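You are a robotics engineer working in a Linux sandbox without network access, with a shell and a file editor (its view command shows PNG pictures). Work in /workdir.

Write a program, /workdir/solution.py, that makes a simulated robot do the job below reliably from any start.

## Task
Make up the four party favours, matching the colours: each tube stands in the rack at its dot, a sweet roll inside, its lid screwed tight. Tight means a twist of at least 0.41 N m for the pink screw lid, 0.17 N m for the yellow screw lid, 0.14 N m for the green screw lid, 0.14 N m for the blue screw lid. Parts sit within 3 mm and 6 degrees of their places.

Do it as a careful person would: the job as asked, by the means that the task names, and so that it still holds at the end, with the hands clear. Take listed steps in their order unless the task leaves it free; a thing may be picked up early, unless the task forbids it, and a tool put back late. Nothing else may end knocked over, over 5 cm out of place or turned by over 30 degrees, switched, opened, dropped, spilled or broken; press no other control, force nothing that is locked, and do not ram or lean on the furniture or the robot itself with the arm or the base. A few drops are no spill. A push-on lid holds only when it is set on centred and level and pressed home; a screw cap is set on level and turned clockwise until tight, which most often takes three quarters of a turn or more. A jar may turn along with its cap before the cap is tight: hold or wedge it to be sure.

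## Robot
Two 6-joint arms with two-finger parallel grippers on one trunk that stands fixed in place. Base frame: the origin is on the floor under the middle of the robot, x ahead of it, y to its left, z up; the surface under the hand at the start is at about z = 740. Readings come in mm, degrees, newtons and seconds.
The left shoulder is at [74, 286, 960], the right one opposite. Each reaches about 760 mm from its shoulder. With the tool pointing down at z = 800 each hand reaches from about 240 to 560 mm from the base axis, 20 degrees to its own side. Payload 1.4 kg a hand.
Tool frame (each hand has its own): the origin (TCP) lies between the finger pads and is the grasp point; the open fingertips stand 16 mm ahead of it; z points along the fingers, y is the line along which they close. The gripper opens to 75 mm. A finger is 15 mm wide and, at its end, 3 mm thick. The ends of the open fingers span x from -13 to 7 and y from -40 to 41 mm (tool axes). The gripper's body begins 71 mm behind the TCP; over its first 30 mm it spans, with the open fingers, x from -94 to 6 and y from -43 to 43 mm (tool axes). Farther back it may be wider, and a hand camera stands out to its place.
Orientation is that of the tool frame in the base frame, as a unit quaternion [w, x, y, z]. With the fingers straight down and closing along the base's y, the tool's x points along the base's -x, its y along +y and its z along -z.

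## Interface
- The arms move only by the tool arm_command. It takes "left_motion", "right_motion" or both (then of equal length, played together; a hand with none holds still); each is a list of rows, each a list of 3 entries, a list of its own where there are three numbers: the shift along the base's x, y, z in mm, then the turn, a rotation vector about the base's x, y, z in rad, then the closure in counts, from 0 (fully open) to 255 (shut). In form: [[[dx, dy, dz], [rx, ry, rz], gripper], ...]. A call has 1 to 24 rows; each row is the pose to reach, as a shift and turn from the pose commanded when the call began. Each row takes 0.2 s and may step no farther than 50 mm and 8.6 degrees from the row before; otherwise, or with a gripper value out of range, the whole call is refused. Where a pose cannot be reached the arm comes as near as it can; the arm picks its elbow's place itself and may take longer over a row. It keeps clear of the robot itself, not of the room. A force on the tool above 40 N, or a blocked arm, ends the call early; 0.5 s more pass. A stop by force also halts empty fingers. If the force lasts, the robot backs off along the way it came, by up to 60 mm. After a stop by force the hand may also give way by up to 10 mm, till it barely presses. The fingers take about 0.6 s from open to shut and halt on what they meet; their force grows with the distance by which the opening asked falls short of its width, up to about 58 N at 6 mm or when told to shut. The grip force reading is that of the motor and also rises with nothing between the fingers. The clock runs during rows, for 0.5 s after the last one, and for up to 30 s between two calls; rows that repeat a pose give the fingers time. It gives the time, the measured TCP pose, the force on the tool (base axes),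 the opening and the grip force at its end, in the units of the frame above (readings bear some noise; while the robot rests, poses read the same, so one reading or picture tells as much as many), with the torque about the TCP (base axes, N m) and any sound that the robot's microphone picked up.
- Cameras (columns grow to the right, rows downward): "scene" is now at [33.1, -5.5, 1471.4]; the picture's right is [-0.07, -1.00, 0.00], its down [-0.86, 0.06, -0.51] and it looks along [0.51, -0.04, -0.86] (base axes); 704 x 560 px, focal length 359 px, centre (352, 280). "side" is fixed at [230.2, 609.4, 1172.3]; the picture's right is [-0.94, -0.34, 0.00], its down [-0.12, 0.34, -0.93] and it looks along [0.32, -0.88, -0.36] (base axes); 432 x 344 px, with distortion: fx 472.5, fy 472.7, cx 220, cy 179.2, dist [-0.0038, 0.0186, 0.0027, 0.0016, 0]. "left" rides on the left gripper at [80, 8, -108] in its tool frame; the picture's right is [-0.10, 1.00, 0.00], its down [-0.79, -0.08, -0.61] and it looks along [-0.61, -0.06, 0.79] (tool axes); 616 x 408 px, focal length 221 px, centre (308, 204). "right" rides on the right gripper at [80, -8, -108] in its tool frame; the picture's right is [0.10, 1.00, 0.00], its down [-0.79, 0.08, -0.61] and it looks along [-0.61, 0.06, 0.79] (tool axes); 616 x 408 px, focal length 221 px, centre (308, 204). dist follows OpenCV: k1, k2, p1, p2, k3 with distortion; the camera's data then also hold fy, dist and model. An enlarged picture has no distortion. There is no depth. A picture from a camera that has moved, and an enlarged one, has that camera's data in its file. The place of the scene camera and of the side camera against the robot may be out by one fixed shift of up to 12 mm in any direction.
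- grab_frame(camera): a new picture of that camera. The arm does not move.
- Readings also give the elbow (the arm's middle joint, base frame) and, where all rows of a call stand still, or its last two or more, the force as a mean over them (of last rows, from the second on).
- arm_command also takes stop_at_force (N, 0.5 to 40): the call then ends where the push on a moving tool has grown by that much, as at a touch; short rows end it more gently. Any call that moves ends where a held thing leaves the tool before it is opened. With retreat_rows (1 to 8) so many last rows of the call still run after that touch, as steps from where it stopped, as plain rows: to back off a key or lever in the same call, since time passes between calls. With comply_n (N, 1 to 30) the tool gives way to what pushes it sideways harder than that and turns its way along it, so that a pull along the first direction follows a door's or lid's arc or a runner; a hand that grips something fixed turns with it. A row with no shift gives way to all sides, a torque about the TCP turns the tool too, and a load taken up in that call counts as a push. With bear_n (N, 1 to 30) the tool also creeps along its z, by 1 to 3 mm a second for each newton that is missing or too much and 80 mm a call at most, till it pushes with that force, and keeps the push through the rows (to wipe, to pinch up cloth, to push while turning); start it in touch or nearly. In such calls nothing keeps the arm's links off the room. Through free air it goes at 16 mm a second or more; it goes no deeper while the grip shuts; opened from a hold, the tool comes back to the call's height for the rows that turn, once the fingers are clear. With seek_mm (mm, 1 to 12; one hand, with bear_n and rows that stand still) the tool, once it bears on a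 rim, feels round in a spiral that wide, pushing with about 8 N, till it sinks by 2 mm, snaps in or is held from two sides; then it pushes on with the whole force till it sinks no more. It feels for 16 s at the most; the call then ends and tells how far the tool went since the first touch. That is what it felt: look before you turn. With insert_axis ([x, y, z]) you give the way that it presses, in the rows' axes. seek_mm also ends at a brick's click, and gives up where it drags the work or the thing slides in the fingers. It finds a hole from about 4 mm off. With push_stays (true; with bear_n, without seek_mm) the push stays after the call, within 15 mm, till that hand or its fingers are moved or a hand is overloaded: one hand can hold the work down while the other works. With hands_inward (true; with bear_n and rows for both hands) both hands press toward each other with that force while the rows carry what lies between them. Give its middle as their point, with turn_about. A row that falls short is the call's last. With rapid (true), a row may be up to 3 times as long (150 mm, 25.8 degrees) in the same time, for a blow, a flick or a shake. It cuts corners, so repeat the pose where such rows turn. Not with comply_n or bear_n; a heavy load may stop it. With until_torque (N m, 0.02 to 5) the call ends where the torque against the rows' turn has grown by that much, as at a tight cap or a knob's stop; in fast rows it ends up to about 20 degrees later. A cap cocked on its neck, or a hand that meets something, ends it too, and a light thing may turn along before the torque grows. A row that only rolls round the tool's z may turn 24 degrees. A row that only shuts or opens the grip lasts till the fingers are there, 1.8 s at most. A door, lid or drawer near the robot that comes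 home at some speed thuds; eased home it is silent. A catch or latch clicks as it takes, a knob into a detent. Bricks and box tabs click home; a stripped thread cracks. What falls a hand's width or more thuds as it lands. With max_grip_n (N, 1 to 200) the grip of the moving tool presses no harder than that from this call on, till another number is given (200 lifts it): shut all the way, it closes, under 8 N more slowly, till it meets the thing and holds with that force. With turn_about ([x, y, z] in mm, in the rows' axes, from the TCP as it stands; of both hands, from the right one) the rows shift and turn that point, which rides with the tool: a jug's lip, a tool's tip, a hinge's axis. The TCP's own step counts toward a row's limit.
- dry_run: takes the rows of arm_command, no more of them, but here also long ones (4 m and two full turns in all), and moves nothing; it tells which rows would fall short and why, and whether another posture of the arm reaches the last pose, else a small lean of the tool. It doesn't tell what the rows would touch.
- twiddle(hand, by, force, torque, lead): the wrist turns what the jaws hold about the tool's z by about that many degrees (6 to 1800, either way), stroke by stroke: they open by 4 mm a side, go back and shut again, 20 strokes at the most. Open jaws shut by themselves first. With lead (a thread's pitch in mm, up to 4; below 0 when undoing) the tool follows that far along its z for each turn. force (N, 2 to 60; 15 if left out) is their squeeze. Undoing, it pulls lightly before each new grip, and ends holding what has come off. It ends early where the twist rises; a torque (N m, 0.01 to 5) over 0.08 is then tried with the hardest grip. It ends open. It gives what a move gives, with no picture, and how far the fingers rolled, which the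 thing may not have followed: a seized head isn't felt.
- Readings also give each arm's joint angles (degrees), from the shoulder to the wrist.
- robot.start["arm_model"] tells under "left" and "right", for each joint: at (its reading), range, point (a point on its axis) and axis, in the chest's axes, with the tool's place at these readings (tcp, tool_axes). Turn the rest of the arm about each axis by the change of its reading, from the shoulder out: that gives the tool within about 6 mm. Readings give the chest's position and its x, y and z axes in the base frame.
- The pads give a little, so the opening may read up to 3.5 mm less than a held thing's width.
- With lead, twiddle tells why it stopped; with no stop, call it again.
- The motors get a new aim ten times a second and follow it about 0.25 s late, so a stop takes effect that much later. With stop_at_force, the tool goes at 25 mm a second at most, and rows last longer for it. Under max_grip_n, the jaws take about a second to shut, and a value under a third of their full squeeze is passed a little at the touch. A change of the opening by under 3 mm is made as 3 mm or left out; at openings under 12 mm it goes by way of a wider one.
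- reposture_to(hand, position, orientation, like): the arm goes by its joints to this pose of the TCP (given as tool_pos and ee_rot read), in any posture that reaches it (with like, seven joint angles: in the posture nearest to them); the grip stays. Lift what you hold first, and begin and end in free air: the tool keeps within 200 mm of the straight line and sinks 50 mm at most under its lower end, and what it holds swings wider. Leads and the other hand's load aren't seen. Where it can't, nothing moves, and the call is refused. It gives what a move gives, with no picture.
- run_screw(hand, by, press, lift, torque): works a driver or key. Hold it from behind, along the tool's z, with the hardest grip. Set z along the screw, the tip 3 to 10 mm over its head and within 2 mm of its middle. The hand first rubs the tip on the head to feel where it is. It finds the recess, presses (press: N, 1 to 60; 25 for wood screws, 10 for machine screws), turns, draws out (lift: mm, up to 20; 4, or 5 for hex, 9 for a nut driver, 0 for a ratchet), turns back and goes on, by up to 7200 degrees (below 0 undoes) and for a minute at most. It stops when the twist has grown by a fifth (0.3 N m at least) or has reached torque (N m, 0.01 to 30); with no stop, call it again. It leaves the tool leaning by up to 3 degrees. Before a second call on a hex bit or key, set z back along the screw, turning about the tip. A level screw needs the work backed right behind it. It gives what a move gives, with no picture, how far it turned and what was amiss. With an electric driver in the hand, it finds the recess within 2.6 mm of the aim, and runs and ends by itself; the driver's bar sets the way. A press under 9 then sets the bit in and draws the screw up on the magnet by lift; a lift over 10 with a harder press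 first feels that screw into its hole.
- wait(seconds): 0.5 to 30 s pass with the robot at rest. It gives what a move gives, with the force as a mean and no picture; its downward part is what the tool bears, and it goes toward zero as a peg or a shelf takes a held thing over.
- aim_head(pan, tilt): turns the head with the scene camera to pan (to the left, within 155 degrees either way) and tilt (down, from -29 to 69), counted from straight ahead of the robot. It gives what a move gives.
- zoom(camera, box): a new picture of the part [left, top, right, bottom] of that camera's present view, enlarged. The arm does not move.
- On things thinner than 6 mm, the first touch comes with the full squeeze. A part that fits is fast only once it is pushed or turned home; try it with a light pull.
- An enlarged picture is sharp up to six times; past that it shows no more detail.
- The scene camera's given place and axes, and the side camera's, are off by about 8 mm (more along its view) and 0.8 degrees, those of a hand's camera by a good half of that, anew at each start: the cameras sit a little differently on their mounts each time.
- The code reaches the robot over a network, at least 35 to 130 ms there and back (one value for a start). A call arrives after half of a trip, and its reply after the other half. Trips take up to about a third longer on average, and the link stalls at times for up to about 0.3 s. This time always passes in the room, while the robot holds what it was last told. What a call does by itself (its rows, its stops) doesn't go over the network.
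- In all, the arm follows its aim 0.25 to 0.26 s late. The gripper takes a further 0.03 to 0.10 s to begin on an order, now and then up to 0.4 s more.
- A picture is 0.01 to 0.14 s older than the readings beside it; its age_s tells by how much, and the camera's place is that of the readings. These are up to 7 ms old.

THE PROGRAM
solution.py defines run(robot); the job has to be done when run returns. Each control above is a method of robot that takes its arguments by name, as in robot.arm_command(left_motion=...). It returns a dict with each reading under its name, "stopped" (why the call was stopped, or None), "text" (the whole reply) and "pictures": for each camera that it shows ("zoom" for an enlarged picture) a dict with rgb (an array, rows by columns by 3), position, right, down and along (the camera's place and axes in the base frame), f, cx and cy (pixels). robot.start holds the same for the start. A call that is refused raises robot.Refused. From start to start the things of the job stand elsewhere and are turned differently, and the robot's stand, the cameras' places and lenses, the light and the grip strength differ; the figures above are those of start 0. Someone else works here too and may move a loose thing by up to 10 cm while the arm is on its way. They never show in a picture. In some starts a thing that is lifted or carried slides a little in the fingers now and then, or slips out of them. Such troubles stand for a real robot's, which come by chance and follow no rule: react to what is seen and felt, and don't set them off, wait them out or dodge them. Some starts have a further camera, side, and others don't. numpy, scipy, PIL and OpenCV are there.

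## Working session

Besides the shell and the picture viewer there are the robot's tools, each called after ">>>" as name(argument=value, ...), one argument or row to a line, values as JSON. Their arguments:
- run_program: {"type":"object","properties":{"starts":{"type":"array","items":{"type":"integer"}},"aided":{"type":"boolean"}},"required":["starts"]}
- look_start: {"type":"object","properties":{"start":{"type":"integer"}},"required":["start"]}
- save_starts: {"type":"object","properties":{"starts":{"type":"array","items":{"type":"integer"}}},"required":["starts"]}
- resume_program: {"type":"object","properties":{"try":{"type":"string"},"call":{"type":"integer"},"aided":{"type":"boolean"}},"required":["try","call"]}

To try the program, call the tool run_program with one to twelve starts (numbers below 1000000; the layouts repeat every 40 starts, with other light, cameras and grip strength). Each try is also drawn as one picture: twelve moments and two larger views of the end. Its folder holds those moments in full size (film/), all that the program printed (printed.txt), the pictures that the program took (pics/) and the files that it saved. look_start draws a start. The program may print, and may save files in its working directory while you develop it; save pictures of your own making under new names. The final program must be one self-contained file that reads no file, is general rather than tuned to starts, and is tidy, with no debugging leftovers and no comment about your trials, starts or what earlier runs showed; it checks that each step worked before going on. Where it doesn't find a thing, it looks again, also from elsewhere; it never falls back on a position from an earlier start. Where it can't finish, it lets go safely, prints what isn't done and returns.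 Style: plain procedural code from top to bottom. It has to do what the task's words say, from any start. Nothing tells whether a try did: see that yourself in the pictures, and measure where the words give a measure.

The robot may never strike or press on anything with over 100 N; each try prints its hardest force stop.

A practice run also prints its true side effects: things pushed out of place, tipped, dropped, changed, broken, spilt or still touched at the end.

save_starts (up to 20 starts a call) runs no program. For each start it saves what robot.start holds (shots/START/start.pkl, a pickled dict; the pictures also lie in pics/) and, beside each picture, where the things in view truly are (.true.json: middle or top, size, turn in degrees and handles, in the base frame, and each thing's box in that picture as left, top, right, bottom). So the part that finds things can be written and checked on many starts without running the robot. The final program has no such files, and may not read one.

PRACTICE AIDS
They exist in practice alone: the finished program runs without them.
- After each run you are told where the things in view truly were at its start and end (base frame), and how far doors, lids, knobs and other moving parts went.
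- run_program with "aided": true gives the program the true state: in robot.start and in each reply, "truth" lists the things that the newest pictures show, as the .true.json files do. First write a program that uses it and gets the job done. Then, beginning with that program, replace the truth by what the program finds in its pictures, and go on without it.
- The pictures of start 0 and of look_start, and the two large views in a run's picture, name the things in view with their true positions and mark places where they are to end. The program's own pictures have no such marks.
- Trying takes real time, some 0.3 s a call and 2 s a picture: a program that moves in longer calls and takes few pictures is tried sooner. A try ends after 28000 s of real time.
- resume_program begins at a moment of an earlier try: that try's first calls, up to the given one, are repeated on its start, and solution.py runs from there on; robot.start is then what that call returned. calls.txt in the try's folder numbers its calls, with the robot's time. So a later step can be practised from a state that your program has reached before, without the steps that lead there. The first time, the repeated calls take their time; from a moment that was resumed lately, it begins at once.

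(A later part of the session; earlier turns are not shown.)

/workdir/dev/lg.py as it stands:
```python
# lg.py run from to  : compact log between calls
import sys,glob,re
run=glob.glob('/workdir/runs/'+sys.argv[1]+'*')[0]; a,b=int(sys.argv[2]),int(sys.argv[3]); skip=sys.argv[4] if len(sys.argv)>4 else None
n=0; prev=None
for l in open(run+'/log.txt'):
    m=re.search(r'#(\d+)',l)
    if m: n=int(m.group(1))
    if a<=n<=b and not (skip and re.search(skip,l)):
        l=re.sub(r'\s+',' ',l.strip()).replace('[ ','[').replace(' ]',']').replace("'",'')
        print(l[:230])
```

>>> run_program(
  starts=[75,76,77,78,80,81,82,83,84,85,106,110],
  aided=true,
)

```text
start 75: the program ran to its end; ended at 1340 s after 795 calls; force stops 0; side effects: none; picture: runs/028_start75/film.png
truly, at the start (base frame, mm): brown favour rack middle [507.0, -151.0, 757.0], turned -90.0 degrees; pink banded tube middle [320.0, 29.0, 785.0], turned 65.0 degrees; pink sweet roll middle [452.0, -336.0, 778.0], turned -165.0 degrees; yellow banded tube middle [501.0, 77.0, 785.0], turned -44.0 degrees; yellow sweet roll middle [260.0, -282.0, 778.0], turned -153.0 degrees; green banded tube middle [244.0, 64.0, 785.0], turned 66.0 degrees; green sweet roll middle [333.0, -252.0, 778.0], turned -175.0 degrees; blue banded tube middle [428.0, -31.0, 785.0], turned 65.0 degrees; blue sweet roll middle [402.0, -263.0, 778.0], turned -74.0 degrees; pink screw lid middle [369.0, -198.0, 749.0], turned -95.0 degrees; yellow screw lid middle [353.0, -96.0, 749.0], turned -91.0 degrees; green screw lid middle [234.0, -218.0, 749.0], turned 149.0 degrees; blue screw lid middle [257.0, -143.0, 749.0], turned 78.0 degrees; pink soap box middle [308.0, 160.0, 756.0], turned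 -90.0 degrees; blue yo-yo box middle [293.0, 255.0, 758.0], turned -90.0 degrees; green crayon box middle [413.0, 225.0, 753.0], turned -90.0 degrees
truly, at the end (base frame, mm): brown favour rack middle [507.0, -151.0, 757.0], turned -90.0 degrees; pink banded tube middle [508.0, -52.0, 793.0], turned -44.0 degrees; pink sweet roll middle [507.0, -53.0, 790.0], turned 136.0 degrees; yellow banded tube middle [506.0, -118.0, 793.0], turned -130.0 degrees; yellow sweet roll middle [508.0, -119.0, 790.0], turned -168.0 degrees; green banded tube middle [507.0, -184.0, 793.0], turned -138.0 degrees; green sweet roll middle [507.0, -184.0, 790.0], turned -4.0 degrees; blue banded tube middle [506.0, -250.0, 793.0], turned -91.0 degrees; blue sweet roll middle [507.0, -249.0, 790.0], turned -144.0 degrees; pink screw lid middle [508.0, -52.0, 832.0], turned -51.0 degrees; yellow screw lid middle [506.0, -118.0, 832.0], turned 27.0 degrees; green screw lid middle [507.0, -184.0, 832.0], turned -162.0 degrees; blue screw lid middle [506.0, -250.0, 832.0], turned 163.0 degrees; brown shipping box back bottom flap middle [297.0, 435.0, 751.0], turned to 0.0 degrees (shut 90.0, open 0.0); brown shipping box right bottom flap middle [301.0, 405.0, 744.0], turned to -0.0 degrees (shut 90.0, open 0.0); brown shipping box back wall middle [383.0, 435.0, 751.0], turned to 178.0 degrees (shut 90.0, open 0.0)
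truly, parts that move: brown shipping box back bottom flap turns from 90 (shut) to 0 (open) degrees: 0 at the start, 0 to 0 on the way, 0 at the end; brown shipping box right bottom flap turns from 90 (shut) to 0 (open) degrees: -0 at the start, -0 to -0 on the way, -0 at the end; brown shipping box back wall turns from 90 (shut) to 0 (open) degrees: 178 at the start, 178 to 178 on the way, 178 at the end
errors [ 0.5  0.1  0.   1.1  0.2 -1.2] [ 0.8 -0.1 -0.  -1.  -0.1 -0. ] [ 2.4 -0.8]
troubles: None real 1282 s
All four favours are tight and stand in the rack.

start 76: the program ran to its end; ended at 1264 s after 788 calls; force stops 0; side effects: none; picture: runs/028_start76/film.png
truly, at the start (base frame, mm): brown favour rack middle [583.0, -132.0, 757.0], turned 86.0 degrees; pink banded tube middle [441.0, 9.0, 785.0], turned 151.0 degrees; pink sweet roll middle [549.0, -305.0, 778.0], turned 179.0 degrees; yellow banded tube middle [482.0, 133.0, 785.0], turned -145.0 degrees; yellow sweet roll middle [347.0, -280.0, 778.0], turned 20.0 degrees; green banded tube middle [355.0, -26.0, 785.0], turned 58.0 degrees; green sweet roll middle [472.0, -275.0, 778.0], turned -12.0 degrees; blue banded tube middle [537.0, 71.0, 785.0], turned -102.0 degrees; blue sweet roll middle [478.0, -211.0, 778.0], turned -55.0 degrees; pink screw lid middle [485.0, -148.0, 749.0], turned -76.0 degrees; yellow screw lid middle [476.0, -82.0, 749.0], turned -75.0 degrees; green screw lid middle [417.0, -176.0, 749.0], turned -96.0 degrees; blue screw lid middle [337.0, -124.0, 749.0], turned 177.0 degrees; pink soap box middle [408.0, 210.0, 756.0], turned -90.0 degrees; blue yo-yo box middle [393.0, 305.0, 758.0], turned -90.0 degrees; green crayon box middle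 [513.0, 275.0, 753.0], turned -90.0 degrees
truly, at the end (base frame, mm): brown favour rack middle [583.0, -132.0, 757.0], turned 86.0 degrees; pink banded tube middle [576.0, -231.0, 793.0], turned 42.0 degrees; pink sweet roll middle [575.0, -230.0, 790.0], turned -170.0 degrees; yellow banded tube middle [581.0, -166.0, 793.0], turned 122.0 degrees; yellow sweet roll middle [579.0, -167.0, 790.0], turned -13.0 degrees; green banded tube middle [587.0, -100.0, 793.0], turned -37.0 degrees; green sweet roll middle [584.0, -99.0, 790.0], turned -62.0 degrees; blue banded tube middle [592.0, -34.0, 793.0], turned 176.0 degrees; blue sweet roll middle [590.0, -33.0, 790.0], turned -76.0 degrees; pink screw lid middle [576.0, -231.0, 832.0], turned 37.0 degrees; yellow screw lid middle [581.0, -166.0, 832.0], turned 24.0 degrees; green screw lid middle [587.0, -100.0, 832.0], turned -60.0 degrees; blue screw lid middle [592.0, -34.0, 832.0], turned -24.0 degrees; brown shipping box back bottom flap middle [397.0, 485.0, 751.0], turned to 0.0 degrees (shut 90.0, open 0.0); brown shipping box right bottom flap middle [401.0, 455.0, 744.0], turned to -0.0 degrees (shut 90.0, open 0.0); blue yo-yo box middle [393.0, 305.0, 758.0], turned -90.0 degrees
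truly, parts that move: brown shipping box back bottom flap turns from 90 (shut) to 0 (open) degrees: 0 at the start, 0 to 0 on the way, 0 at the end; brown shipping box right bottom flap turns from 90 (shut) to 0 (open) degrees: -0 at the start, -0 to -0 on the way, -0 at the end
errors [ 0.2  0.2  0.1  2.5 -0.7  0.8] [ 0.4 -0.1 -0.  -2.2  0.1 -0.9] [-4.5  9.5]
troubles: None real 1164 s
All four favours are tight and stand in the rack.

start 77: the program ran to its end; ended at 1109 s after 712 calls; force stops 0; side effects: none; picture: runs/028_start77/film.png
truly, at the start (base frame, mm): brown favour rack middle [571.0, 5.0, 757.0], turned -103.0 degrees; pink banded tube middle [350.0, 100.0, 785.0], turned -125.0 degrees; pink sweet roll middle [566.0, -203.0, 778.0], turned -80.0 degrees; yellow banded tube middle [408.0, 197.0, 785.0], turned 22.0 degrees; yellow sweet roll middle [310.0, -108.0, 778.0], turned 114.0 degrees; green banded tube middle [292.0, 221.0, 785.0], turned -75.0 degrees; green sweet roll middle [394.0, -75.0, 778.0], turned 75.0 degrees; blue banded tube middle [416.0, 133.0, 785.0], turned -106.0 degrees; blue sweet roll middle [416.0, -200.0, 778.0], turned -144.0 degrees; pink screw lid middle [460.0, -101.0, 749.0], turned 91.0 degrees; yellow screw lid middle [440.0, 20.0, 749.0], turned -92.0 degrees; green screw lid middle [281.0, 69.0, 749.0], turned 19.0 degrees; blue screw lid middle [317.0, -8.0, 749.0], turned 72.0 degrees; pink soap box middle [358.0, 310.0, 756.0], turned -90.0 degrees; yellow ribbon spool middle [450.0, -592.0, 771.0], turned 176.0 degrees; blue yo-yo box middle [343.0, 405.0, 758.0], turned -90.0 degrees
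truly, at the end (base frame, mm): brown favour rack middle [571.0, 5.0, 757.0], turned -103.0 degrees; pink banded tube middle [593.0, 101.0, 793.0], turned 163.0 degrees; pink sweet roll middle [594.0, 99.0, 790.0], turned -104.0 degrees; yellow banded tube middle [579.0, 37.0, 793.0], turned -109.0 degrees; yellow sweet roll middle [580.0, 37.0, 790.0], turned 30.0 degrees; green banded tube middle [564.0, -27.0, 793.0], turned 168.0 degrees; green sweet roll middle [566.0, -26.0, 790.0], turned -18.0 degrees; blue banded tube middle [549.0, -92.0, 793.0], turned 167.0 degrees; blue sweet roll middle [547.0, -94.0, 790.0], turned 165.0 degrees; pink screw lid middle [593.0, 101.0, 832.0], turned 5.0 degrees; yellow screw lid middle [579.0, 37.0, 832.0], turned -92.0 degrees; green screw lid middle [564.0, -27.0, 832.0], turned 106.0 degrees; blue screw lid middle [549.0, -92.0, 832.0], turned -171.0 degrees; blue yo-yo box middle [343.0, 405.0, 758.0], turned -90.0 degrees; pink soap box middle [358.0, 310.0, 756.0], turned -90.0 degrees; brown shipping box right bottom flap middle [351.0, 555.0, 744.0], turned to -0.0 degrees (shut 90.0, open 0.0)
truly, parts that move: brown shipping box right bottom flap turns from 90 (shut) to 0 (open) degrees: -0 at the start, -0 to -0 on the way, -0 at the end
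errors [ 0.2  0.2  0.2  3.2  2.  -3.6] [ 0.1 -0.   0.2  2.7  0.9 -2. ] [7.4 1. ]
troubles: None real 1085 s
All four favours are tight and stand in the rack.

start 78: the program ran to its end; ended at 1221 s after 784 calls; force stops 0; side effects: none; picture: runs/028_start78/film.png
truly, at the start (base frame, mm): brown favour rack middle [514.0, -124.0, 757.0], turned 85.0 degrees; pink banded tube middle [315.0, 32.0, 785.0], turned -160.0 degrees; pink sweet roll middle [324.0, -231.0, 778.0], turned -92.0 degrees; yellow banded tube middle [392.0, 118.0, 785.0], turned 101.0 degrees; yellow sweet roll middle [280.0, -295.0, 778.0], turned -134.0 degrees; green banded tube middle [451.0, 184.0, 785.0], turned -134.0 degrees; green sweet roll middle [420.0, -287.0, 778.0], turned 41.0 degrees; blue banded tube middle [428.0, -8.0, 785.0], turned -25.0 degrees; blue sweet roll middle [416.0, -206.0, 778.0], turned 163.0 degrees; pink screw lid middle [418.0, -156.0, 749.0], turned -92.0 degrees; yellow screw lid middle [414.0, -69.0, 749.0], turned -97.0 degrees; green screw lid middle [337.0, -114.0, 749.0], turned -117.0 degrees; blue screw lid middle [291.0, -41.0, 749.0], turned 106.0 degrees; pink soap box middle [358.0, 210.0, 756.0], turned -90.0 degrees; blue yo-yo box middle [343.0, 305.0, 758.0], turned -90.0 degrees; green crayon box middle [463.0, 275.0, 753.0], turned -90.0 degrees
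truly, at the end (base frame, mm): brown favour rack middle [514.0, -124.0, 757.0], turned 85.0 degrees; pink banded tube middle [506.0, -223.0, 793.0], turned 65.0 degrees; pink sweet roll middle [508.0, -221.0, 790.0], turned -174.0 degrees; yellow banded tube middle [512.0, -158.0, 793.0], turned 5.0 degrees; yellow sweet roll middle [510.0, -157.0, 790.0], turned 131.0 degrees; green banded tube middle [517.0, -91.0, 793.0], turned 144.0 degrees; green sweet roll middle [515.0, -93.0, 790.0], turned 1.0 degrees; blue banded tube middle [522.0, -25.0, 793.0], turned -107.0 degrees; blue sweet roll middle [522.0, -23.0, 790.0], turned 130.0 degrees; pink screw lid middle [506.0, -223.0, 832.0], turned -110.0 degrees; yellow screw lid middle [512.0, -158.0, 832.0], turned 107.0 degrees; green screw lid middle [517.0, -91.0, 832.0], turned -7.0 degrees; blue screw lid middle [522.0, -25.0, 832.0], turned -179.0 degrees; brown shipping box back bottom flap middle [347.0, 485.0, 751.0], turned to 0.0 degrees (shut 90.0, open 0.0); brown shipping box right bottom flap middle [351.0, 455.0, 744.0], turned to -0.0 degrees (shut 90.0, open 0.0); blue yo-yo box middle [343.0, 305.0, 758.0], turned -90.0 degrees
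truly, parts that move: brown shipping box back bottom flap turns from 90 (shut) to 0 (open) degrees: 0 at the start, 0 to 0 on the way, 0 at the end; brown shipping box right bottom flap turns from 90 (shut) to 0 (open) degrees: -0 at the start, -0 to -0 on the way, -0 at the end
errors [-0.1  0.   0.1  1.6 -0.9  0.4] [ 0.1 -0.   0.   0.6 -1.3 -0.6] [-9.8  5.5]
troubles: ["#775 the brown rack isn't where it was", "#777 the brown rack isn't where it was"] real 1191 s
All four favours are tight and stand in the rack.

start 80: the program ran to its end; ended at 1285 s after 794 calls; force stops 0; side effects: none; picture: runs/028_start80/film.png
truly, at the start (base frame, mm): brown favour rack middle [595.0, -96.0, 757.0], turned 91.0 degrees; pink banded tube middle [327.0, 106.0, 785.0], turned 101.0 degrees; pink sweet roll middle [605.0, -267.0, 778.0], turned 60.0 degrees; yellow banded tube middle [477.0, 143.0, 785.0], turned 129.0 degrees; yellow sweet roll middle [310.0, -232.0, 778.0], turned 10.0 degrees; green banded tube middle [342.0, 38.0, 785.0], turned 70.0 degrees; green sweet roll middle [514.0, -242.0, 778.0], turned 5.0 degrees; blue banded tube middle [459.0, -10.0, 785.0], turned 56.0 degrees; blue sweet roll middle [460.0, -240.0, 778.0], turned 9.0 degrees; pink screw lid middle [478.0, -166.0, 749.0], turned -42.0 degrees; yellow screw lid middle [404.0, -166.0, 749.0], turned -87.0 degrees; green screw lid middle [400.0, -228.0, 749.0], turned 175.0 degrees; blue screw lid middle [352.0, -48.0, 749.0], turned -69.0 degrees; pink soap box middle [358.0, 210.0, 756.0], turned -90.0 degrees; blue yo-yo box middle [343.0, 305.0, 758.0], turned -90.0 degrees; green crayon box middle [463.0, 275.0, 753.0], turned -90.0 degrees
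truly, at the end (base frame, mm): brown favour rack middle [595.0, -96.0, 757.0], turned 91.0 degrees; pink banded tube middle [597.0, -196.0, 793.0], turned -40.0 degrees; pink sweet roll middle [600.0, -196.0, 790.0], turned 1.0 degrees; yellow banded tube middle [596.0, -129.0, 793.0], turned 5.0 degrees; yellow sweet roll middle [596.0, -128.0, 790.0], turned -52.0 degrees; green banded tube middle [595.0, -63.0, 793.0], turned -32.0 degrees; green sweet roll middle [595.0, -62.0, 790.0], turned -84.0 degrees; blue banded tube middle [594.0, 2.0, 793.0], turned 11.0 degrees; blue sweet roll middle [593.0, 2.0, 790.0], turned -16.0 degrees; pink screw lid middle [597.0, -196.0, 832.0], turned -54.0 degrees; yellow screw lid middle [596.0, -129.0, 832.0], turned 6.0 degrees; green screw lid middle [595.0, -63.0, 832.0], turned -179.0 degrees; blue screw lid middle [594.0, 2.0, 832.0], turned 66.0 degrees; brown shipping box back bottom flap middle [347.0, 485.0, 751.0], turned to 0.0 degrees (shut 90.0, open 0.0); brown shipping box right bottom flap middle [351.0, 455.0, 744.0], turned to -0.0 degrees (shut 90.0, open 0.0); blue yo-yo box middle [343.0, 305.0, 758.0], turned -90.0 degrees
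truly, parts that move: brown shipping box back bottom flap turns from 90 (shut) to 0 (open) degrees: 0 at the start, 0 to 0 on the way, 0 at the end; brown shipping box right bottom flap turns from 90 (shut) to 0 (open) degrees: -0 at the start, -0 to -0 on the way, -0 at the end
errors [-0.4  0.2  0.1  1.2 -0.6  4. ] [ 0.2 -0.  -0.1 -0.3  0.9  2. ] [-13.4 -17.9]
troubles: None real 1264 s
All four favours are tight and stand in the rack.

start 81: the program ran to its end; ended at 1268 s after 834 calls; force stops 0; side effects: none; picture: runs/028_start81/film.png
truly, at the start (base frame, mm): brown favour rack middle [599.0, 26.0, 757.0], turned -93.0 degrees; pink banded tube middle [436.0, 135.0, 785.0], turned -132.0 degrees; pink sweet roll middle [490.0, -190.0, 778.0], turned 39.0 degrees; yellow banded tube middle [513.0, 204.0, 785.0], turned 59.0 degrees; yellow sweet roll middle [462.0, -138.0, 778.0], turned 130.0 degrees; green banded tube middle [374.0, 108.0, 785.0], turned 104.0 degrees; green sweet roll middle [519.0, -124.0, 778.0], turned -105.0 degrees; blue banded tube middle [506.0, 128.0, 785.0], turned -15.0 degrees; blue sweet roll middle [353.0, -142.0, 778.0], turned 118.0 degrees; pink screw lid middle [493.0, -40.0, 749.0], turned -84.0 degrees; yellow screw lid middle [444.0, 39.0, 749.0], turned -68.0 degrees; green screw lid middle [419.0, -37.0, 749.0], turned -145.0 degrees; blue screw lid middle [351.0, 24.0, 749.0], turned -102.0 degrees; pink soap box middle [408.0, 310.0, 756.0], turned -90.0 degrees; blue yo-yo box middle [393.0, 405.0, 758.0], turned -90.0 degrees; green crayon box middle [513.0, 375.0, 753.0], turned -90.0 degrees
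truly, at the end (base frame, mm): brown favour rack middle [599.0, 26.0, 757.0], turned -93.0 degrees; pink banded tube middle [604.0, 125.0, 793.0], turned 149.0 degrees; pink sweet roll middle [605.0, 125.0, 790.0], turned -4.0 degrees; yellow banded tube middle [601.0, 59.0, 793.0], turned -66.0 degrees; yellow sweet roll middle [602.0, 59.0, 790.0], turned 68.0 degrees; green banded tube middle [598.0, -7.0, 793.0], turned 28.0 degrees; green sweet roll middle [600.0, -9.0, 790.0], turned 170.0 degrees; blue banded tube middle [594.0, -73.0, 793.0], turned -104.0 degrees; blue sweet roll middle [596.0, -72.0, 790.0], turned 67.0 degrees; pink screw lid middle [604.0, 125.0, 832.0], turned 50.0 degrees; yellow screw lid middle [601.0, 59.0, 832.0], turned 24.0 degrees; green screw lid middle [598.0, -7.0, 832.0], turned -28.0 degrees; blue screw lid middle [594.0, -73.0, 832.0], turned 1.0 degrees; blue yo-yo box middle [393.0, 405.0, 758.0], turned -90.0 degrees; pink soap box middle [408.0, 310.0, 756.0], turned -90.0 degrees; brown shipping box right bottom flap middle [401.0, 555.0, 744.0], turned to -0.0 degrees (shut 90.0, open 0.0)
truly, parts that move: brown shipping box right bottom flap turns from 90 (shut) to 0 (open) degrees: -0 at the start, -0 to -0 on the way, -0 at the end
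errors [-0.2 -0.  -0.   0.8 -2.2  0.1] [ 0.2  0.3  0.1  5.4 -0.8 -0.8] [ -8.7 -19.9]
troubles: None real 1199 s
All four favours are tight and stand in the rack.

start 82: the program ran to its end; ended at 1225 s after 767 calls; force stops 0; side effects: none; picture: runs/028_start82/film.png
truly, at the start (base frame, mm): brown favour rack middle [626.0, 9.0, 757.0], turned -87.0 degrees; pink banded tube middle [407.0, 84.0, 785.0], turned 22.0 degrees; pink sweet roll middle [429.0, -165.0, 778.0], turned 171.0 degrees; yellow banded tube middle [609.0, 235.0, 785.0], turned 101.0 degrees; yellow sweet roll middle [365.0, -176.0, 778.0], turned 23.0 degrees; green banded tube middle [518.0, 164.0, 785.0], turned 109.0 degrees; green sweet roll middle [426.0, -33.0, 778.0], turned 141.0 degrees; blue banded tube middle [483.0, 92.0, 785.0], turned -85.0 degrees; blue sweet roll middle [328.0, -118.0, 778.0], turned -165.0 degrees; pink screw lid middle [546.0, 5.0, 749.0], turned -1.0 degrees; yellow screw lid middle [478.0, -33.0, 749.0], turned -88.0 degrees; green screw lid middle [353.0, -46.0, 749.0], turned 118.0 degrees; blue screw lid middle [419.0, 155.0, 749.0], turned -88.0 degrees; pink soap box middle [408.0, 310.0, 756.0], turned -90.0 degrees; blue yo-yo box middle [393.0, 405.0, 758.0], turned -90.0 degrees; green crayon box middle [513.0, 375.0, 753.0], turned -90.0 degrees
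truly, at the end (base frame, mm): brown favour rack middle [626.0, 9.0, 757.0], turned -87.0 degrees; pink banded tube middle [623.0, 107.0, 793.0], turned -43.0 degrees; pink sweet roll middle [623.0, 106.0, 790.0], turned 107.0 degrees; yellow banded tube middle [625.0, 41.0, 793.0], turned -23.0 degrees; yellow sweet roll middle [624.0, 40.0, 790.0], turned -39.0 degrees; green banded tube middle [628.0, -23.0, 793.0], turned 11.0 degrees; green sweet roll middle [628.0, -21.0, 790.0], turned 75.0 degrees; blue banded tube middle [631.0, -90.0, 793.0], turned 180.0 degrees; blue sweet roll middle [631.0, -90.0, 790.0], turned 137.0 degrees; pink screw lid middle [623.0, 107.0, 832.0], turned 99.0 degrees; yellow screw lid middle [625.0, 41.0, 832.0], turned 54.0 degrees; green screw lid middle [628.0, -23.0, 832.0], turned -136.0 degrees; blue screw lid middle [631.0, -90.0, 832.0], turned -3.0 degrees; blue yo-yo box middle [393.0, 405.0, 758.0], turned -90.0 degrees; pink soap box middle [408.0, 310.0, 756.0], turned -90.0 degrees; brown shipping box right bottom flap middle [401.0, 555.0, 744.0], turned to -0.0 degrees (shut 90.0, open 0.0)
truly, parts that move: brown shipping box right bottom flap turns from 90 (shut) to 0 (open) degrees: -0 at the start, -0 to -0 on the way, -0 at the end
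errors [-0.5 -0.1 -0.1 -0.5 -1.1 -1.9] [-0.1  0.1  0.   0.5  0.7 -2.3] [-21.2  15.8]
troubles: ["#260 the yellow lid isn't where it was"] real 1173 s
All four favours are tight and stand in the rack.

start 83: the program ran to its end; ended at 1225 s after 767 calls; force stops 0; side effects: none; picture: runs/028_start83/film.png
truly, at the start (base frame, mm): brown favour rack middle [596.0, -64.0, 757.0], turned -99.0 degrees; pink banded tube middle [326.0, 77.0, 785.0], turned 119.0 degrees; pink sweet roll middle [540.0, -235.0, 778.0], turned 94.0 degrees; yellow banded tube middle [440.0, 141.0, 785.0], turned -55.0 degrees; yellow sweet roll middle [397.0, -173.0, 778.0], turned 159.0 degrees; green banded tube middle [307.0, 178.0, 785.0], turned 50.0 degrees; green sweet roll middle [504.0, -194.0, 778.0], turned -20.0 degrees; blue banded tube middle [405.0, 82.0, 785.0], turned -82.0 degrees; blue sweet roll middle [372.0, -220.0, 778.0], turned -177.0 degrees; pink screw lid middle [487.0, -126.0, 749.0], turned -1.0 degrees; yellow screw lid middle [483.0, 36.0, 749.0], turned -36.0 degrees; green screw lid middle [342.0, -102.0, 749.0], turned 173.0 degrees; blue screw lid middle [472.0, -39.0, 749.0], turned 174.0 degrees; pink soap box middle [358.0, 260.0, 756.0], turned -90.0 degrees; blue yo-yo box middle [343.0, 355.0, 758.0], turned -90.0 degrees; green crayon box middle [463.0, 325.0, 753.0], turned -90.0 degrees
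truly, at the end (base frame, mm): brown favour rack middle [596.0, -64.0, 757.0], turned -99.0 degrees; pink banded tube middle [610.0, 34.0, 793.0], turned 51.0 degrees; pink sweet roll middle [609.0, 35.0, 790.0], turned 100.0 degrees; yellow banded tube middle [601.0, -32.0, 793.0], turned -120.0 degrees; yellow sweet roll middle [601.0, -33.0, 790.0], turned 178.0 degrees; green banded tube middle [591.0, -96.0, 793.0], turned -60.0 degrees; green sweet roll middle [590.0, -96.0, 790.0], turned -73.0 degrees; blue banded tube middle [580.0, -162.0, 793.0], turned 162.0 degrees; blue sweet roll middle [579.0, -162.0, 790.0], turned 102.0 degrees; pink screw lid middle [610.0, 34.0, 832.0], turned 154.0 degrees; yellow screw lid middle [601.0, -32.0, 832.0], turned 79.0 degrees; green screw lid middle [591.0, -96.0, 832.0], turned -92.0 degrees; blue screw lid middle [580.0, -162.0, 832.0], turned -110.0 degrees; blue yo-yo box middle [343.0, 355.0, 758.0], turned -90.0 degrees; brown shipping box right bottom flap middle [351.0, 505.0, 744.0], turned to -0.0 degrees (shut 90.0, open 0.0); brown shipping box back bottom flap middle [347.0, 535.0, 751.0], turned to 0.0 degrees (shut 90.0, open 0.0)
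truly, parts that move: brown shipping box right bottom flap turns from 90 (shut) to 0 (open) degrees: -0 at the start, -0 to -0 on the way, -0 at the end; brown shipping box back bottom flap turns from 90 (shut) to 0 (open) degrees: 0 at the start, 0 to 0 on the way, 0 at the end
errors [ 0.4  0.1  0.   0.1 -0.1 -0.2] [ 1.1 -0.  -0.1 -0.8  2.  -0.1] [-5.6  7. ]
troubles: None real 1169 s
All four favours are tight and stand in the rack.

start 84: the program ran to its end; ended at 1215 s after 784 calls; force stops 0; side effects: none; picture: runs/028_start84/film.png
truly, at the start (base frame, mm): brown favour rack middle [578.0, -31.0, 757.0], turned -83.0 degrees; pink banded tube middle [350.0, 137.0, 785.0], turned 176.0 degrees; pink sweet roll middle [362.0, -89.0, 778.0], turned 0.0 degrees; yellow banded tube middle [509.0, 255.0, 785.0], turned -119.0 degrees; yellow sweet roll middle [337.0, -174.0, 778.0], turned -37.0 degrees; green banded tube middle [444.0, 285.0, 785.0], turned 135.0 degrees; green sweet roll middle [454.0, -207.0, 778.0], turned -176.0 degrees; blue banded tube middle [338.0, -10.0, 785.0], turned 66.0 degrees; blue sweet roll middle [499.0, -115.0, 778.0], turned -95.0 degrees; pink screw lid middle [437.0, -122.0, 749.0], turned -18.0 degrees; yellow screw lid middle [470.0, 38.0, 749.0], turned -69.0 degrees; green screw lid middle [289.0, -83.0, 749.0], turned 116.0 degrees; blue screw lid middle [319.0, 65.0, 749.0], turned -84.0 degrees; pink soap box middle [358.0, 310.0, 756.0], turned -90.0 degrees; blue yo-yo box middle [343.0, 405.0, 758.0], turned -90.0 degrees; green crayon box middle [463.0, 375.0, 753.0], turned -90.0 degrees
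truly, at the end (base frame, mm): brown favour rack middle [578.0, -31.0, 757.0], turned -83.0 degrees; pink banded tube middle [567.0, 67.0, 793.0], turned 97.0 degrees; pink sweet roll middle [566.0, 69.0, 790.0], turned -53.0 degrees; yellow banded tube middle [575.0, 2.0, 793.0], turned 93.0 degrees; yellow sweet roll middle [575.0, 2.0, 790.0], turned -112.0 degrees; green banded tube middle [583.0, -64.0, 793.0], turned -134.0 degrees; green sweet roll middle [585.0, -64.0, 790.0], turned 180.0 degrees; blue banded tube middle [590.0, -130.0, 793.0], turned -9.0 degrees; blue sweet roll middle [589.0, -129.0, 790.0], turned -145.0 degrees; pink screw lid middle [567.0, 67.0, 832.0], turned 152.0 degrees; yellow screw lid middle [575.0, 2.0, 832.0], turned -12.0 degrees; green screw lid middle [583.0, -64.0, 832.0], turned -56.0 degrees; blue screw lid middle [590.0, -130.0, 832.0], turned 10.0 degrees; blue yo-yo box middle [343.0, 405.0, 758.0], turned -90.0 degrees; pink soap box middle [358.0, 310.0, 756.0], turned -90.0 degrees; brown shipping box right bottom flap middle [351.0, 555.0, 744.0], turned to -0.0 degrees (shut 90.0, open 0.0)
truly, parts that move: brown shipping box right bottom flap turns from 90 (shut) to 0 (open) degrees: -0 at the start, -0 to -0 on the way, -0 at the end
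errors [-0.2 -0.2 -0.1 -2.8  0.8 -0.6] [-0.7  0.2  0.1  1.9 -1.7 -0.2] [4.2 7.7]
troubles: None real 1160 s
All four favours are tight and stand in the rack.

start 85: the program ran to its end; ended at 1200 s after 766 calls; force stops 0; side effects: none; picture: runs/028_start85/film.png
truly, at the start (base frame, mm): brown favour rack middle [565.0, -96.0, 757.0], turned -75.0 degrees; pink banded tube middle [344.0, 70.0, 785.0], turned -104.0 degrees; pink sweet roll middle [463.0, -261.0, 778.0], turned 0.0 degrees; yellow banded tube middle [373.0, 158.0, 785.0], turned -39.0 degrees; yellow sweet roll middle [345.0, -173.0, 778.0], turned 21.0 degrees; green banded tube middle [300.0, 136.0, 785.0], turned -146.0 degrees; green sweet roll middle [428.0, -176.0, 778.0], turned 147.0 degrees; blue banded tube middle [498.0, 100.0, 785.0], turned 44.0 degrees; blue sweet roll middle [295.0, -167.0, 778.0], turned 125.0 degrees; pink screw lid middle [444.0, -123.0, 749.0], turned -96.0 degrees; yellow screw lid middle [456.0, -49.0, 749.0], turned 97.0 degrees; green screw lid middle [448.0, 32.0, 749.0], turned -104.0 degrees; blue screw lid middle [315.0, -44.0, 749.0], turned 86.0 degrees; pink soap box middle [358.0, 260.0, 756.0], turned -90.0 degrees; blue yo-yo box middle [343.0, 355.0, 758.0], turned -90.0 degrees; green crayon box middle [463.0, 325.0, 753.0], turned -90.0 degrees
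truly, at the end (base frame, mm): brown favour rack middle [565.0, -96.0, 757.0], turned -75.0 degrees; pink banded tube middle [540.0, 0.0, 793.0], turned 152.0 degrees; pink sweet roll middle [540.0, 1.0, 790.0], turned 124.0 degrees; yellow banded tube middle [558.0, -64.0, 793.0], turned -99.0 degrees; yellow sweet roll middle [560.0, -65.0, 790.0], turned -17.0 degrees; green banded tube middle [574.0, -128.0, 793.0], turned 138.0 degrees; green sweet roll middle [575.0, -129.0, 790.0], turned -168.0 degrees; blue banded tube middle [592.0, -192.0, 793.0], turned -52.0 degrees; blue sweet roll middle [594.0, -191.0, 790.0], turned 82.0 degrees; pink screw lid middle [540.0, 0.0, 832.0], turned -133.0 degrees; yellow screw lid middle [558.0, -64.0, 832.0], turned -118.0 degrees; green screw lid middle [574.0, -128.0, 832.0], turned 24.0 degrees; blue screw lid middle [592.0, -192.0, 832.0], turned -141.0 degrees; blue yo-yo box middle [343.0, 355.0, 758.0], turned -90.0 degrees; brown shipping box right bottom flap middle [351.0, 505.0, 744.0], turned to -0.0 degrees (shut 90.0, open 0.0); brown shipping box back bottom flap middle [347.0, 535.0, 751.0], turned to 0.0 degrees (shut 90.0, open 0.0)
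truly, parts that move: brown shipping box right bottom flap turns from 90 (shut) to 0 (open) degrees: -0 at the start, -0 to -0 on the way, -0 at the end; brown shipping box back bottom flap turns from 90 (shut) to 0 (open) degrees: 0 at the start, 0 to 0 on the way, 0 at the end
errors [-0.2  0.   0.  -0.4 -0.1 -0.1] [-0.2  0.1  0.1  1.8  0.2 -3.2] [ 15.2 -23.7]
troubles: ["#248 the yellow lid isn't where it was", '#397 it slipped out of the fingers'] real 1153 s
All four favours are tight and stand in the rack.

start 106: the program ran to its end; ended at 1228 s after 778 calls; force stops 0; side effects: none; picture: runs/028_start106/film.png
truly, at the start (base frame, mm): brown favour rack middle [541.0, -162.0, 757.0], turned 97.0 degrees; pink banded tube middle [296.0, 14.0, 785.0], turned -24.0 degrees; pink sweet roll middle [455.0, -294.0, 778.0], turned 129.0 degrees; yellow banded tube middle [451.0, 121.0, 785.0], turned -122.0 degrees; yellow sweet roll middle [303.0, -260.0, 778.0], turned 94.0 degrees; green banded tube middle [403.0, 48.0, 785.0], turned 45.0 degrees; green sweet roll middle [401.0, -223.0, 778.0], turned 31.0 degrees; blue banded tube middle [544.0, 46.0, 785.0], turned 3.0 degrees; blue sweet roll middle [245.0, -273.0, 778.0], turned -17.0 degrees; pink screw lid middle [393.0, -145.0, 749.0], turned 106.0 degrees; yellow screw lid middle [412.0, -67.0, 749.0], turned 7.0 degrees; green screw lid middle [232.0, -168.0, 749.0], turned -13.0 degrees; blue screw lid middle [302.0, -175.0, 749.0], turned -149.0 degrees; pink soap box middle [308.0, 210.0, 756.0], turned -90.0 degrees; blue yo-yo box middle [293.0, 305.0, 758.0], turned -90.0 degrees; green crayon box middle [413.0, 275.0, 753.0], turned -90.0 degrees
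truly, at the end (base frame, mm): brown favour rack middle [541.0, -162.0, 757.0], turned 97.0 degrees; pink banded tube middle [553.0, -261.0, 793.0], turned -154.0 degrees; pink sweet roll middle [553.0, -263.0, 790.0], turned 50.0 degrees; yellow banded tube middle [546.0, -195.0, 793.0], turned 175.0 degrees; yellow sweet roll middle [545.0, -193.0, 790.0], turned 91.0 degrees; green banded tube middle [536.0, -129.0, 793.0], turned -19.0 degrees; green sweet roll middle [535.0, -127.0, 790.0], turned 7.0 degrees; blue banded tube middle [528.0, -65.0, 793.0], turned -117.0 degrees; blue sweet roll middle [527.0, -65.0, 790.0], turned -64.0 degrees; pink screw lid middle [553.0, -261.0, 832.0], turned 176.0 degrees; yellow screw lid middle [546.0, -195.0, 832.0], turned 160.0 degrees; green screw lid middle [536.0, -129.0, 832.0], turned 54.0 degrees; blue screw lid middle [528.0, -65.0, 832.0], turned -41.0 degrees; brown shipping box back bottom flap middle [297.0, 485.0, 751.0], turned to 0.0 degrees (shut 90.0, open 0.0); brown shipping box right bottom flap middle [301.0, 455.0, 744.0], turned to -0.0 degrees (shut 90.0, open 0.0); blue yo-yo box middle [293.0, 305.0, 758.0], turned -90.0 degrees
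truly, parts that move: brown shipping box back bottom flap turns from 90 (shut) to 0 (open) degrees: 0 at the start, 0 to 0 on the way, 0 at the end; brown shipping box right bottom flap turns from 90 (shut) to 0 (open) degrees: -0 at the start, -0 to -0 on the way, -0 at the end
errors [ 0.3  0.2  0.1  3.7 -0.8  0.5] [ 0.8 -0.2  0.   0.2  0.6 -0.7] [ 13.7 -15.3]
troubles: None real 1193 s
All four favours are tight and stand in the rack.

start 110: the program ran to its end; ended at 1286 s after 803 calls; force stops 0; side effects: none; picture: runs/028_start110/film.png
truly, at the start (base frame, mm): brown favour rack middle [594.0, -44.0, 757.0], turned -99.0 degrees; pink banded tube middle [396.0, 241.0, 785.0], turned -54.0 degrees; pink sweet roll middle [432.0, -171.0, 778.0], turned 57.0 degrees; yellow banded tube middle [412.0, 151.0, 785.0], turned -121.0 degrees; yellow sweet roll middle [413.0, -122.0, 778.0], turned 48.0 degrees; green banded tube middle [340.0, 159.0, 785.0], turned 162.0 degrees; green sweet roll middle [499.0, -166.0, 778.0], turned -98.0 degrees; blue banded tube middle [530.0, 175.0, 785.0], turned -66.0 degrees; blue sweet roll middle [352.0, -197.0, 778.0], turned -5.0 degrees; pink screw lid middle [483.0, -55.0, 749.0], turned -76.0 degrees; yellow screw lid middle [482.0, 71.0, 749.0], turned -156.0 degrees; green screw lid middle [411.0, -67.0, 749.0], turned -98.0 degrees; blue screw lid middle [357.0, 79.0, 749.0], turned -51.0 degrees; pink soap box middle [408.0, 310.0, 756.0], turned -90.0 degrees; blue yo-yo box middle [393.0, 405.0, 758.0], turned -90.0 degrees; green crayon box middle [513.0, 375.0, 753.0], turned -90.0 degrees
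truly, at the end (base frame, mm): brown favour rack middle [594.0, -44.0, 757.0], turned -99.0 degrees; pink banded tube middle [609.0, 53.0, 793.0], turned -153.0 degrees; pink sweet roll middle [609.0, 54.0, 790.0], turned 30.0 degrees; yellow banded tube middle [599.0, -11.0, 793.0], turned 152.0 degrees; yellow sweet roll middle [600.0, -12.0, 790.0], turned -20.0 degrees; green banded tube middle [589.0, -77.0, 793.0], turned 69.0 degrees; green sweet roll middle [591.0, -78.0, 790.0], turned -160.0 degrees; blue banded tube middle [579.0, -142.0, 793.0], turned 177.0 degrees; blue sweet roll middle [579.0, -142.0, 790.0], turned -62.0 degrees; pink screw lid middle [609.0, 53.0, 832.0], turned -23.0 degrees; yellow screw lid middle [599.0, -11.0, 832.0], turned -13.0 degrees; green screw lid middle [589.0, -77.0, 832.0], turned -11.0 degrees; blue screw lid middle [579.0, -142.0, 832.0], turned -12.0 degrees; blue yo-yo box middle [393.0, 405.0, 758.0], turned -90.0 degrees; pink soap box middle [408.0, 310.0, 756.0], turned -90.0 degrees; brown shipping box right bottom flap middle [401.0, 555.0, 744.0], turned to -0.0 degrees (shut 90.0, open 0.0)
truly, parts that move: brown shipping box right bottom flap turns from 90 (shut) to 0 (open) degrees: -0 at the start, -0 to -0 on the way, -0 at the end
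errors [-0.3  0.2  0.1  3.7 -0.8  0.9] [ 0.4  0.2  0.2  3.9  1.9 -2.3] [13.2 -8.9]
troubles: None real 1208 s
All four favours are tight and stand in the rack.
```

```bash
cd /workdir/dev; cat twist.py; python3 twist.py 028; python3 lg.py 028_start85 392 402; grep -c CAUGHT ../runs/028*/log.txt
```

```text
import sys,glob,re
for run in sorted(sum([glob.glob('/workdir/runs/'+a+'*') for a in sys.argv[1:]],[])):
    out=[]; inside=False
    for l in open(run+'/log.txt'):
        if l.startswith('STEP'): c=l.split()[1]
        if l.startswith(' > tighten'): inside=True; T=[]
        elif l.startswith(' >') and inside:
            inside=False; out.append('%s[%s]'%(c[0],' '.join('%.2f/%.2f'%t for t in T[-3:]).replace('0.','.')))
        m=re.search(r'Tz (\S+) (\S+)',l)
        if m and inside: T.append((float(m.group(1)),-float(m.group(2))))
    print(run[-2:],*out)
06 p[.57/.48 .64/.52 .65/.57] b[.25/.25 .25/.25 .50/.43] g[.23/.19 .34/.29 .62/.55] y[.32/.28 .31/.25 .62/.48]
10 y[.29/.27 .34/.28 .61/.49] g[.23/.17 .23/.20 .54/.45] b[.25/.23 .32/.19 .53/.49] p[.55/.50 .56/.47 .67/.56]
75 p[.54/.46 .60/.49 .61/.60] y[.30/.35 .39/.27 .65/.52] b[.24/.23 .23/.20 .44/.38] g[.24/.18 .30/.18 .53/.46]
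76 p[.54/.48 .59/.51 .64/.58] g[.25/.19 .32/.21 .64/.53] b[.27/.19 .24/.20 .46/.33] y[.35/.25 .29/.23 .51/.40]
77 p[.52/.44 .67/.50 .63/.59] y[.33/.24 .28/.28 .50/.45] g[.26/.22 .30/.22 .67/.58] b[.24/.21 .25/.21 .38/.37]
78 p[.51/.44 .55/.48 .66/.59] y[.33/.26 .34/.26 .39/.37] g[.26/.25 .33/.27 .41/.38] b[.26/.21 .26/.18 .52/.41]
80 p[.50/.42 .52/.48 .66/.60] g[.25/.21 .26/.26 .62/.54] b[.20/.23 .25/.20 .42/.32] y[.34/.25 .29/.24 .65/.57]
81 g[.22/.21 .22/.29 .39/.40] b[.24/.21 .28/.24 .64/.49] p[.45/.37 .57/.44 .70/.63] y[.26/.19 .31/.27 .44/.34]
82 p[.57/.46 .63/.53 .69/.63] y[.31/.28 .31/.25 .59/.53] g[.25/.18 .32/.23 .45/.37] b[.27/.21 .27/.22 .45/.37]
83 p[.55/.42 .62/.55 .65/.63] g[.26/.21 .36/.29 .59/.53] b[.26/.19 .38/.28 .69/.56] y[.31/.18 .29/.23 .67/.52]
84 p[.52/.39 .62/.42 .69/.54] y[.32/.23 .34/.29 .60/.47] g[.26/.20 .29/.31 .60/.47] b[.26/.23 .31/.26 .50/.42]
85 p[.59/.46 .60/.51 .64/.56] y[.26/.28 .29/.30 .55/.46] g[.26/.27 .24/.27 .41/.36] b[.23/.17 .28/.19 .57/.50]
fit #392 green roll q0.96 [440.6 -203.3 739.4] moved [-0.7 -0.1 -0.6] lean [-0.7 0.3] lid [448, 32, 749] y-104 t0 | roll [428, -176, 778] y147 t0 | tube [300, 136, 785] y-146 t0
learn r green roll [-0.7 -0.1 -0.6] -> [-0.6 -0.1 -0.6] [-0.7 0.3]
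#393 619.8 r n2 [436.8 -204.1 841.7] err [-0.3 -0.7 0.3] 0.4 j6 9 F [0.3 0. 0.7] Tz -0.04 0.0 gap 38.7 0.0
> close_in
fit #394 green roll q0.95 [440.9 -203.3 739.2] moved [0.1 -0.1 -0.2] lean [-0.8 0.2] lid [448, 32, 749] y-104 t0 | roll [428, -176, 778] y147 t0 | tube [300, 136, 785] y-146 t0
#395 621.7 r n2 [436.9 -203.7 816.8] err [-0.2 -0.1 1.1] 0.3 j6 9 F [-0.5 -0.9 1.8] Tz 0.0 0.01 gap 38.7 0.2 {stop_at_force: 20}
#396 624.1 r n3 [437.6 -203.8 815.8] err [0.7 -0.1 -1.] 0.4 j6 9 F [-0.9 -0.2 0.2] Tz 0.04 0.03 gap 20.3 11.5 {max_grip_n: 15}
> lift
TROUBLE #397 it slipped out of the fingers
#397 625.9 r n4 [438. -203.5 837.7] err [0.4 0.2 -0.1] 0.1 j6 9 F [1.2 0.9 0.8] Tz 0.01 -0.01 gap 8.1 0.1 stopped in row 4 (right hand): the held thing left the tool; the commanded pose is now the measured one
it slipped out of the fingers; looking again
#398 627.1 r n2 [438. -203.5 837.7] err [0. 0. 0.] 0.0 j6 9 F [0.6 -0.3 -0.9] Tz -0.01 -0.05 gap 33.0 0.1
#399 628.6 r n5 [438.7 -203.5 877.3] err [0.7 0. -0.5] 0.0 j6 9 F [0.5 0.5 -1.6] Tz 0.0 0.01 gap 33.0 0.0
#400 632.2 r n15 [263.7 -451.2 1018.9] err [0.1 1.3 1.] 0.3 j6 -31 F [1.3 -1. 0.] Tz 0.0 -0.02 gap 33.0 0.1
SURVEY #402 rack [577.5 -124.] p:rac[551 -28]1.00 y:rac[568 -92]1.00 g:lid[461 4]0.94,rol[440 -204]0.71,tub[313 108]0.58 b:lid[328 -70]0.88,rol[307 -192]0.63,tub[510 70]0.67
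true pink lid [540, 0, 832] y-133 t0 | roll [540, 1, 790] y124 t0 | tube [540, 0, 793] y152 t0
true yellow lid [558, -64, 832] y-118 t0 | roll [560, -65, 790] y-17 t0 | tube [558, -64, 793] y-99 t0
true green lid [448, 32, 749] y-104 t0 | roll [428, -178, 778] y147 t0 | tube [300, 136, 785] y-146 t0
true blue lid [315, -44, 749] y86 t0 | roll [295, -167, 778] y125 t0 | tube [498, 100, 785] y44 t0
STEP green right room 65 roll -> tube [313.6 108.3 770.] tilt 20
> approach
../runs/028_start106/log.txt:1
../runs/028_start110/log.txt:0
../runs/028_start75/log.txt:0
../runs/028_start76/log.txt:2
../runs/028_start77/log.txt:0
../runs/028_start78/log.txt:3
../runs/028_start80/log.txt:4
../runs/028_start81/log.txt:2
../runs/028_start82/log.txt:0
../runs/028_start83/log.txt:2
../runs/028_start84/log.txt:0
../runs/028_start85/log.txt:0
```

View /workdir/runs/028_start85/film.png

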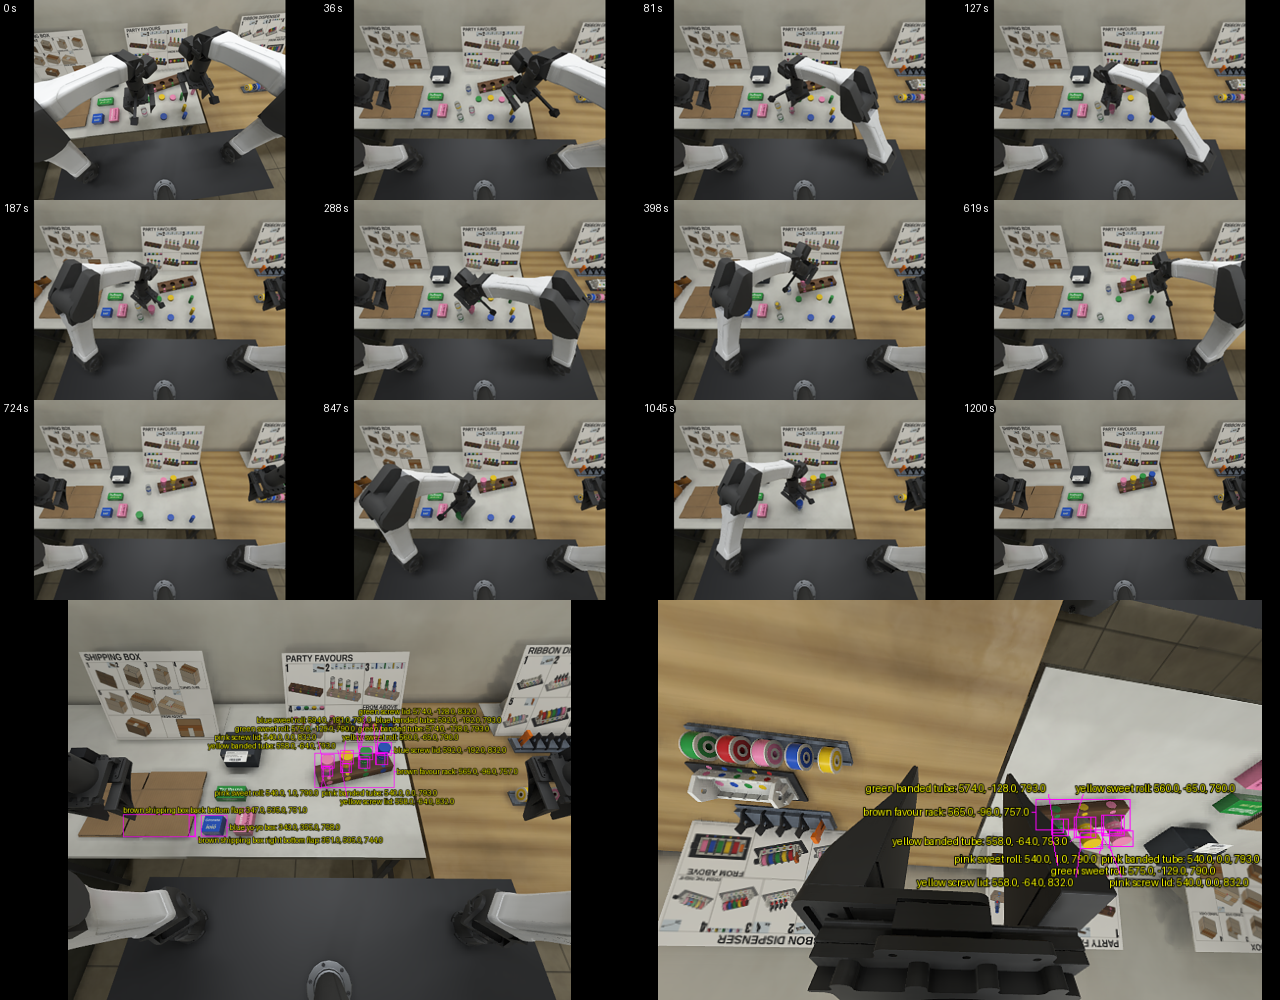

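```bash
cd /workdir; ls runs/028_start85/film | head -20; python3 - <<'EOF'
import cv2,glob
f=sorted(glob.glob('runs/028_start85/film/*'))[-1]
im=cv2.imread(f); print(f,im.shape)
fs=sorted(glob.glob('runs/028_start85/pics/*_zoom.png'),key=lambda f:int(f.split('/')[-1].split('_')[0]))
print(len(fs), fs[:6])
g=glob.glob('runs/028_start85/pics/*scene*.png'); print(g[:5])
im=cv2.imread(sorted(g)[-1]); print(im.shape)
c=im[60:190,290:490]; cv2.imwrite('dev/m.png',cv2.resize(c,None,fx=5,fy=5,interpolation=cv2.INTER_CUBIC))
EOF
```

```text
00_0s.png
01_36s.png
02_81s.png
03_127s.png
04_187s.png
05_288s.png
06_398s.png
07_619s.png
08_724s.png
09_847s.png
10_1045s.png
11_1200s.png
runs/028_start85/film/11_1200s.png (400, 640, 3)
222 ['runs/028_start85/pics/003_zoom.png', 'runs/028_start85/pics/008_zoom.png', 'runs/028_start85/pics/013_zoom.png', 'runs/028_start85/pics/014_zoom.png', 'runs/028_start85/pics/017_zoom.png', 'runs/028_start85/pics/018_zoom.png']
['runs/028_start85/pics/000_scene.png', 'runs/028_start85/pics/012_scene.png']
(560, 704, 3)
```

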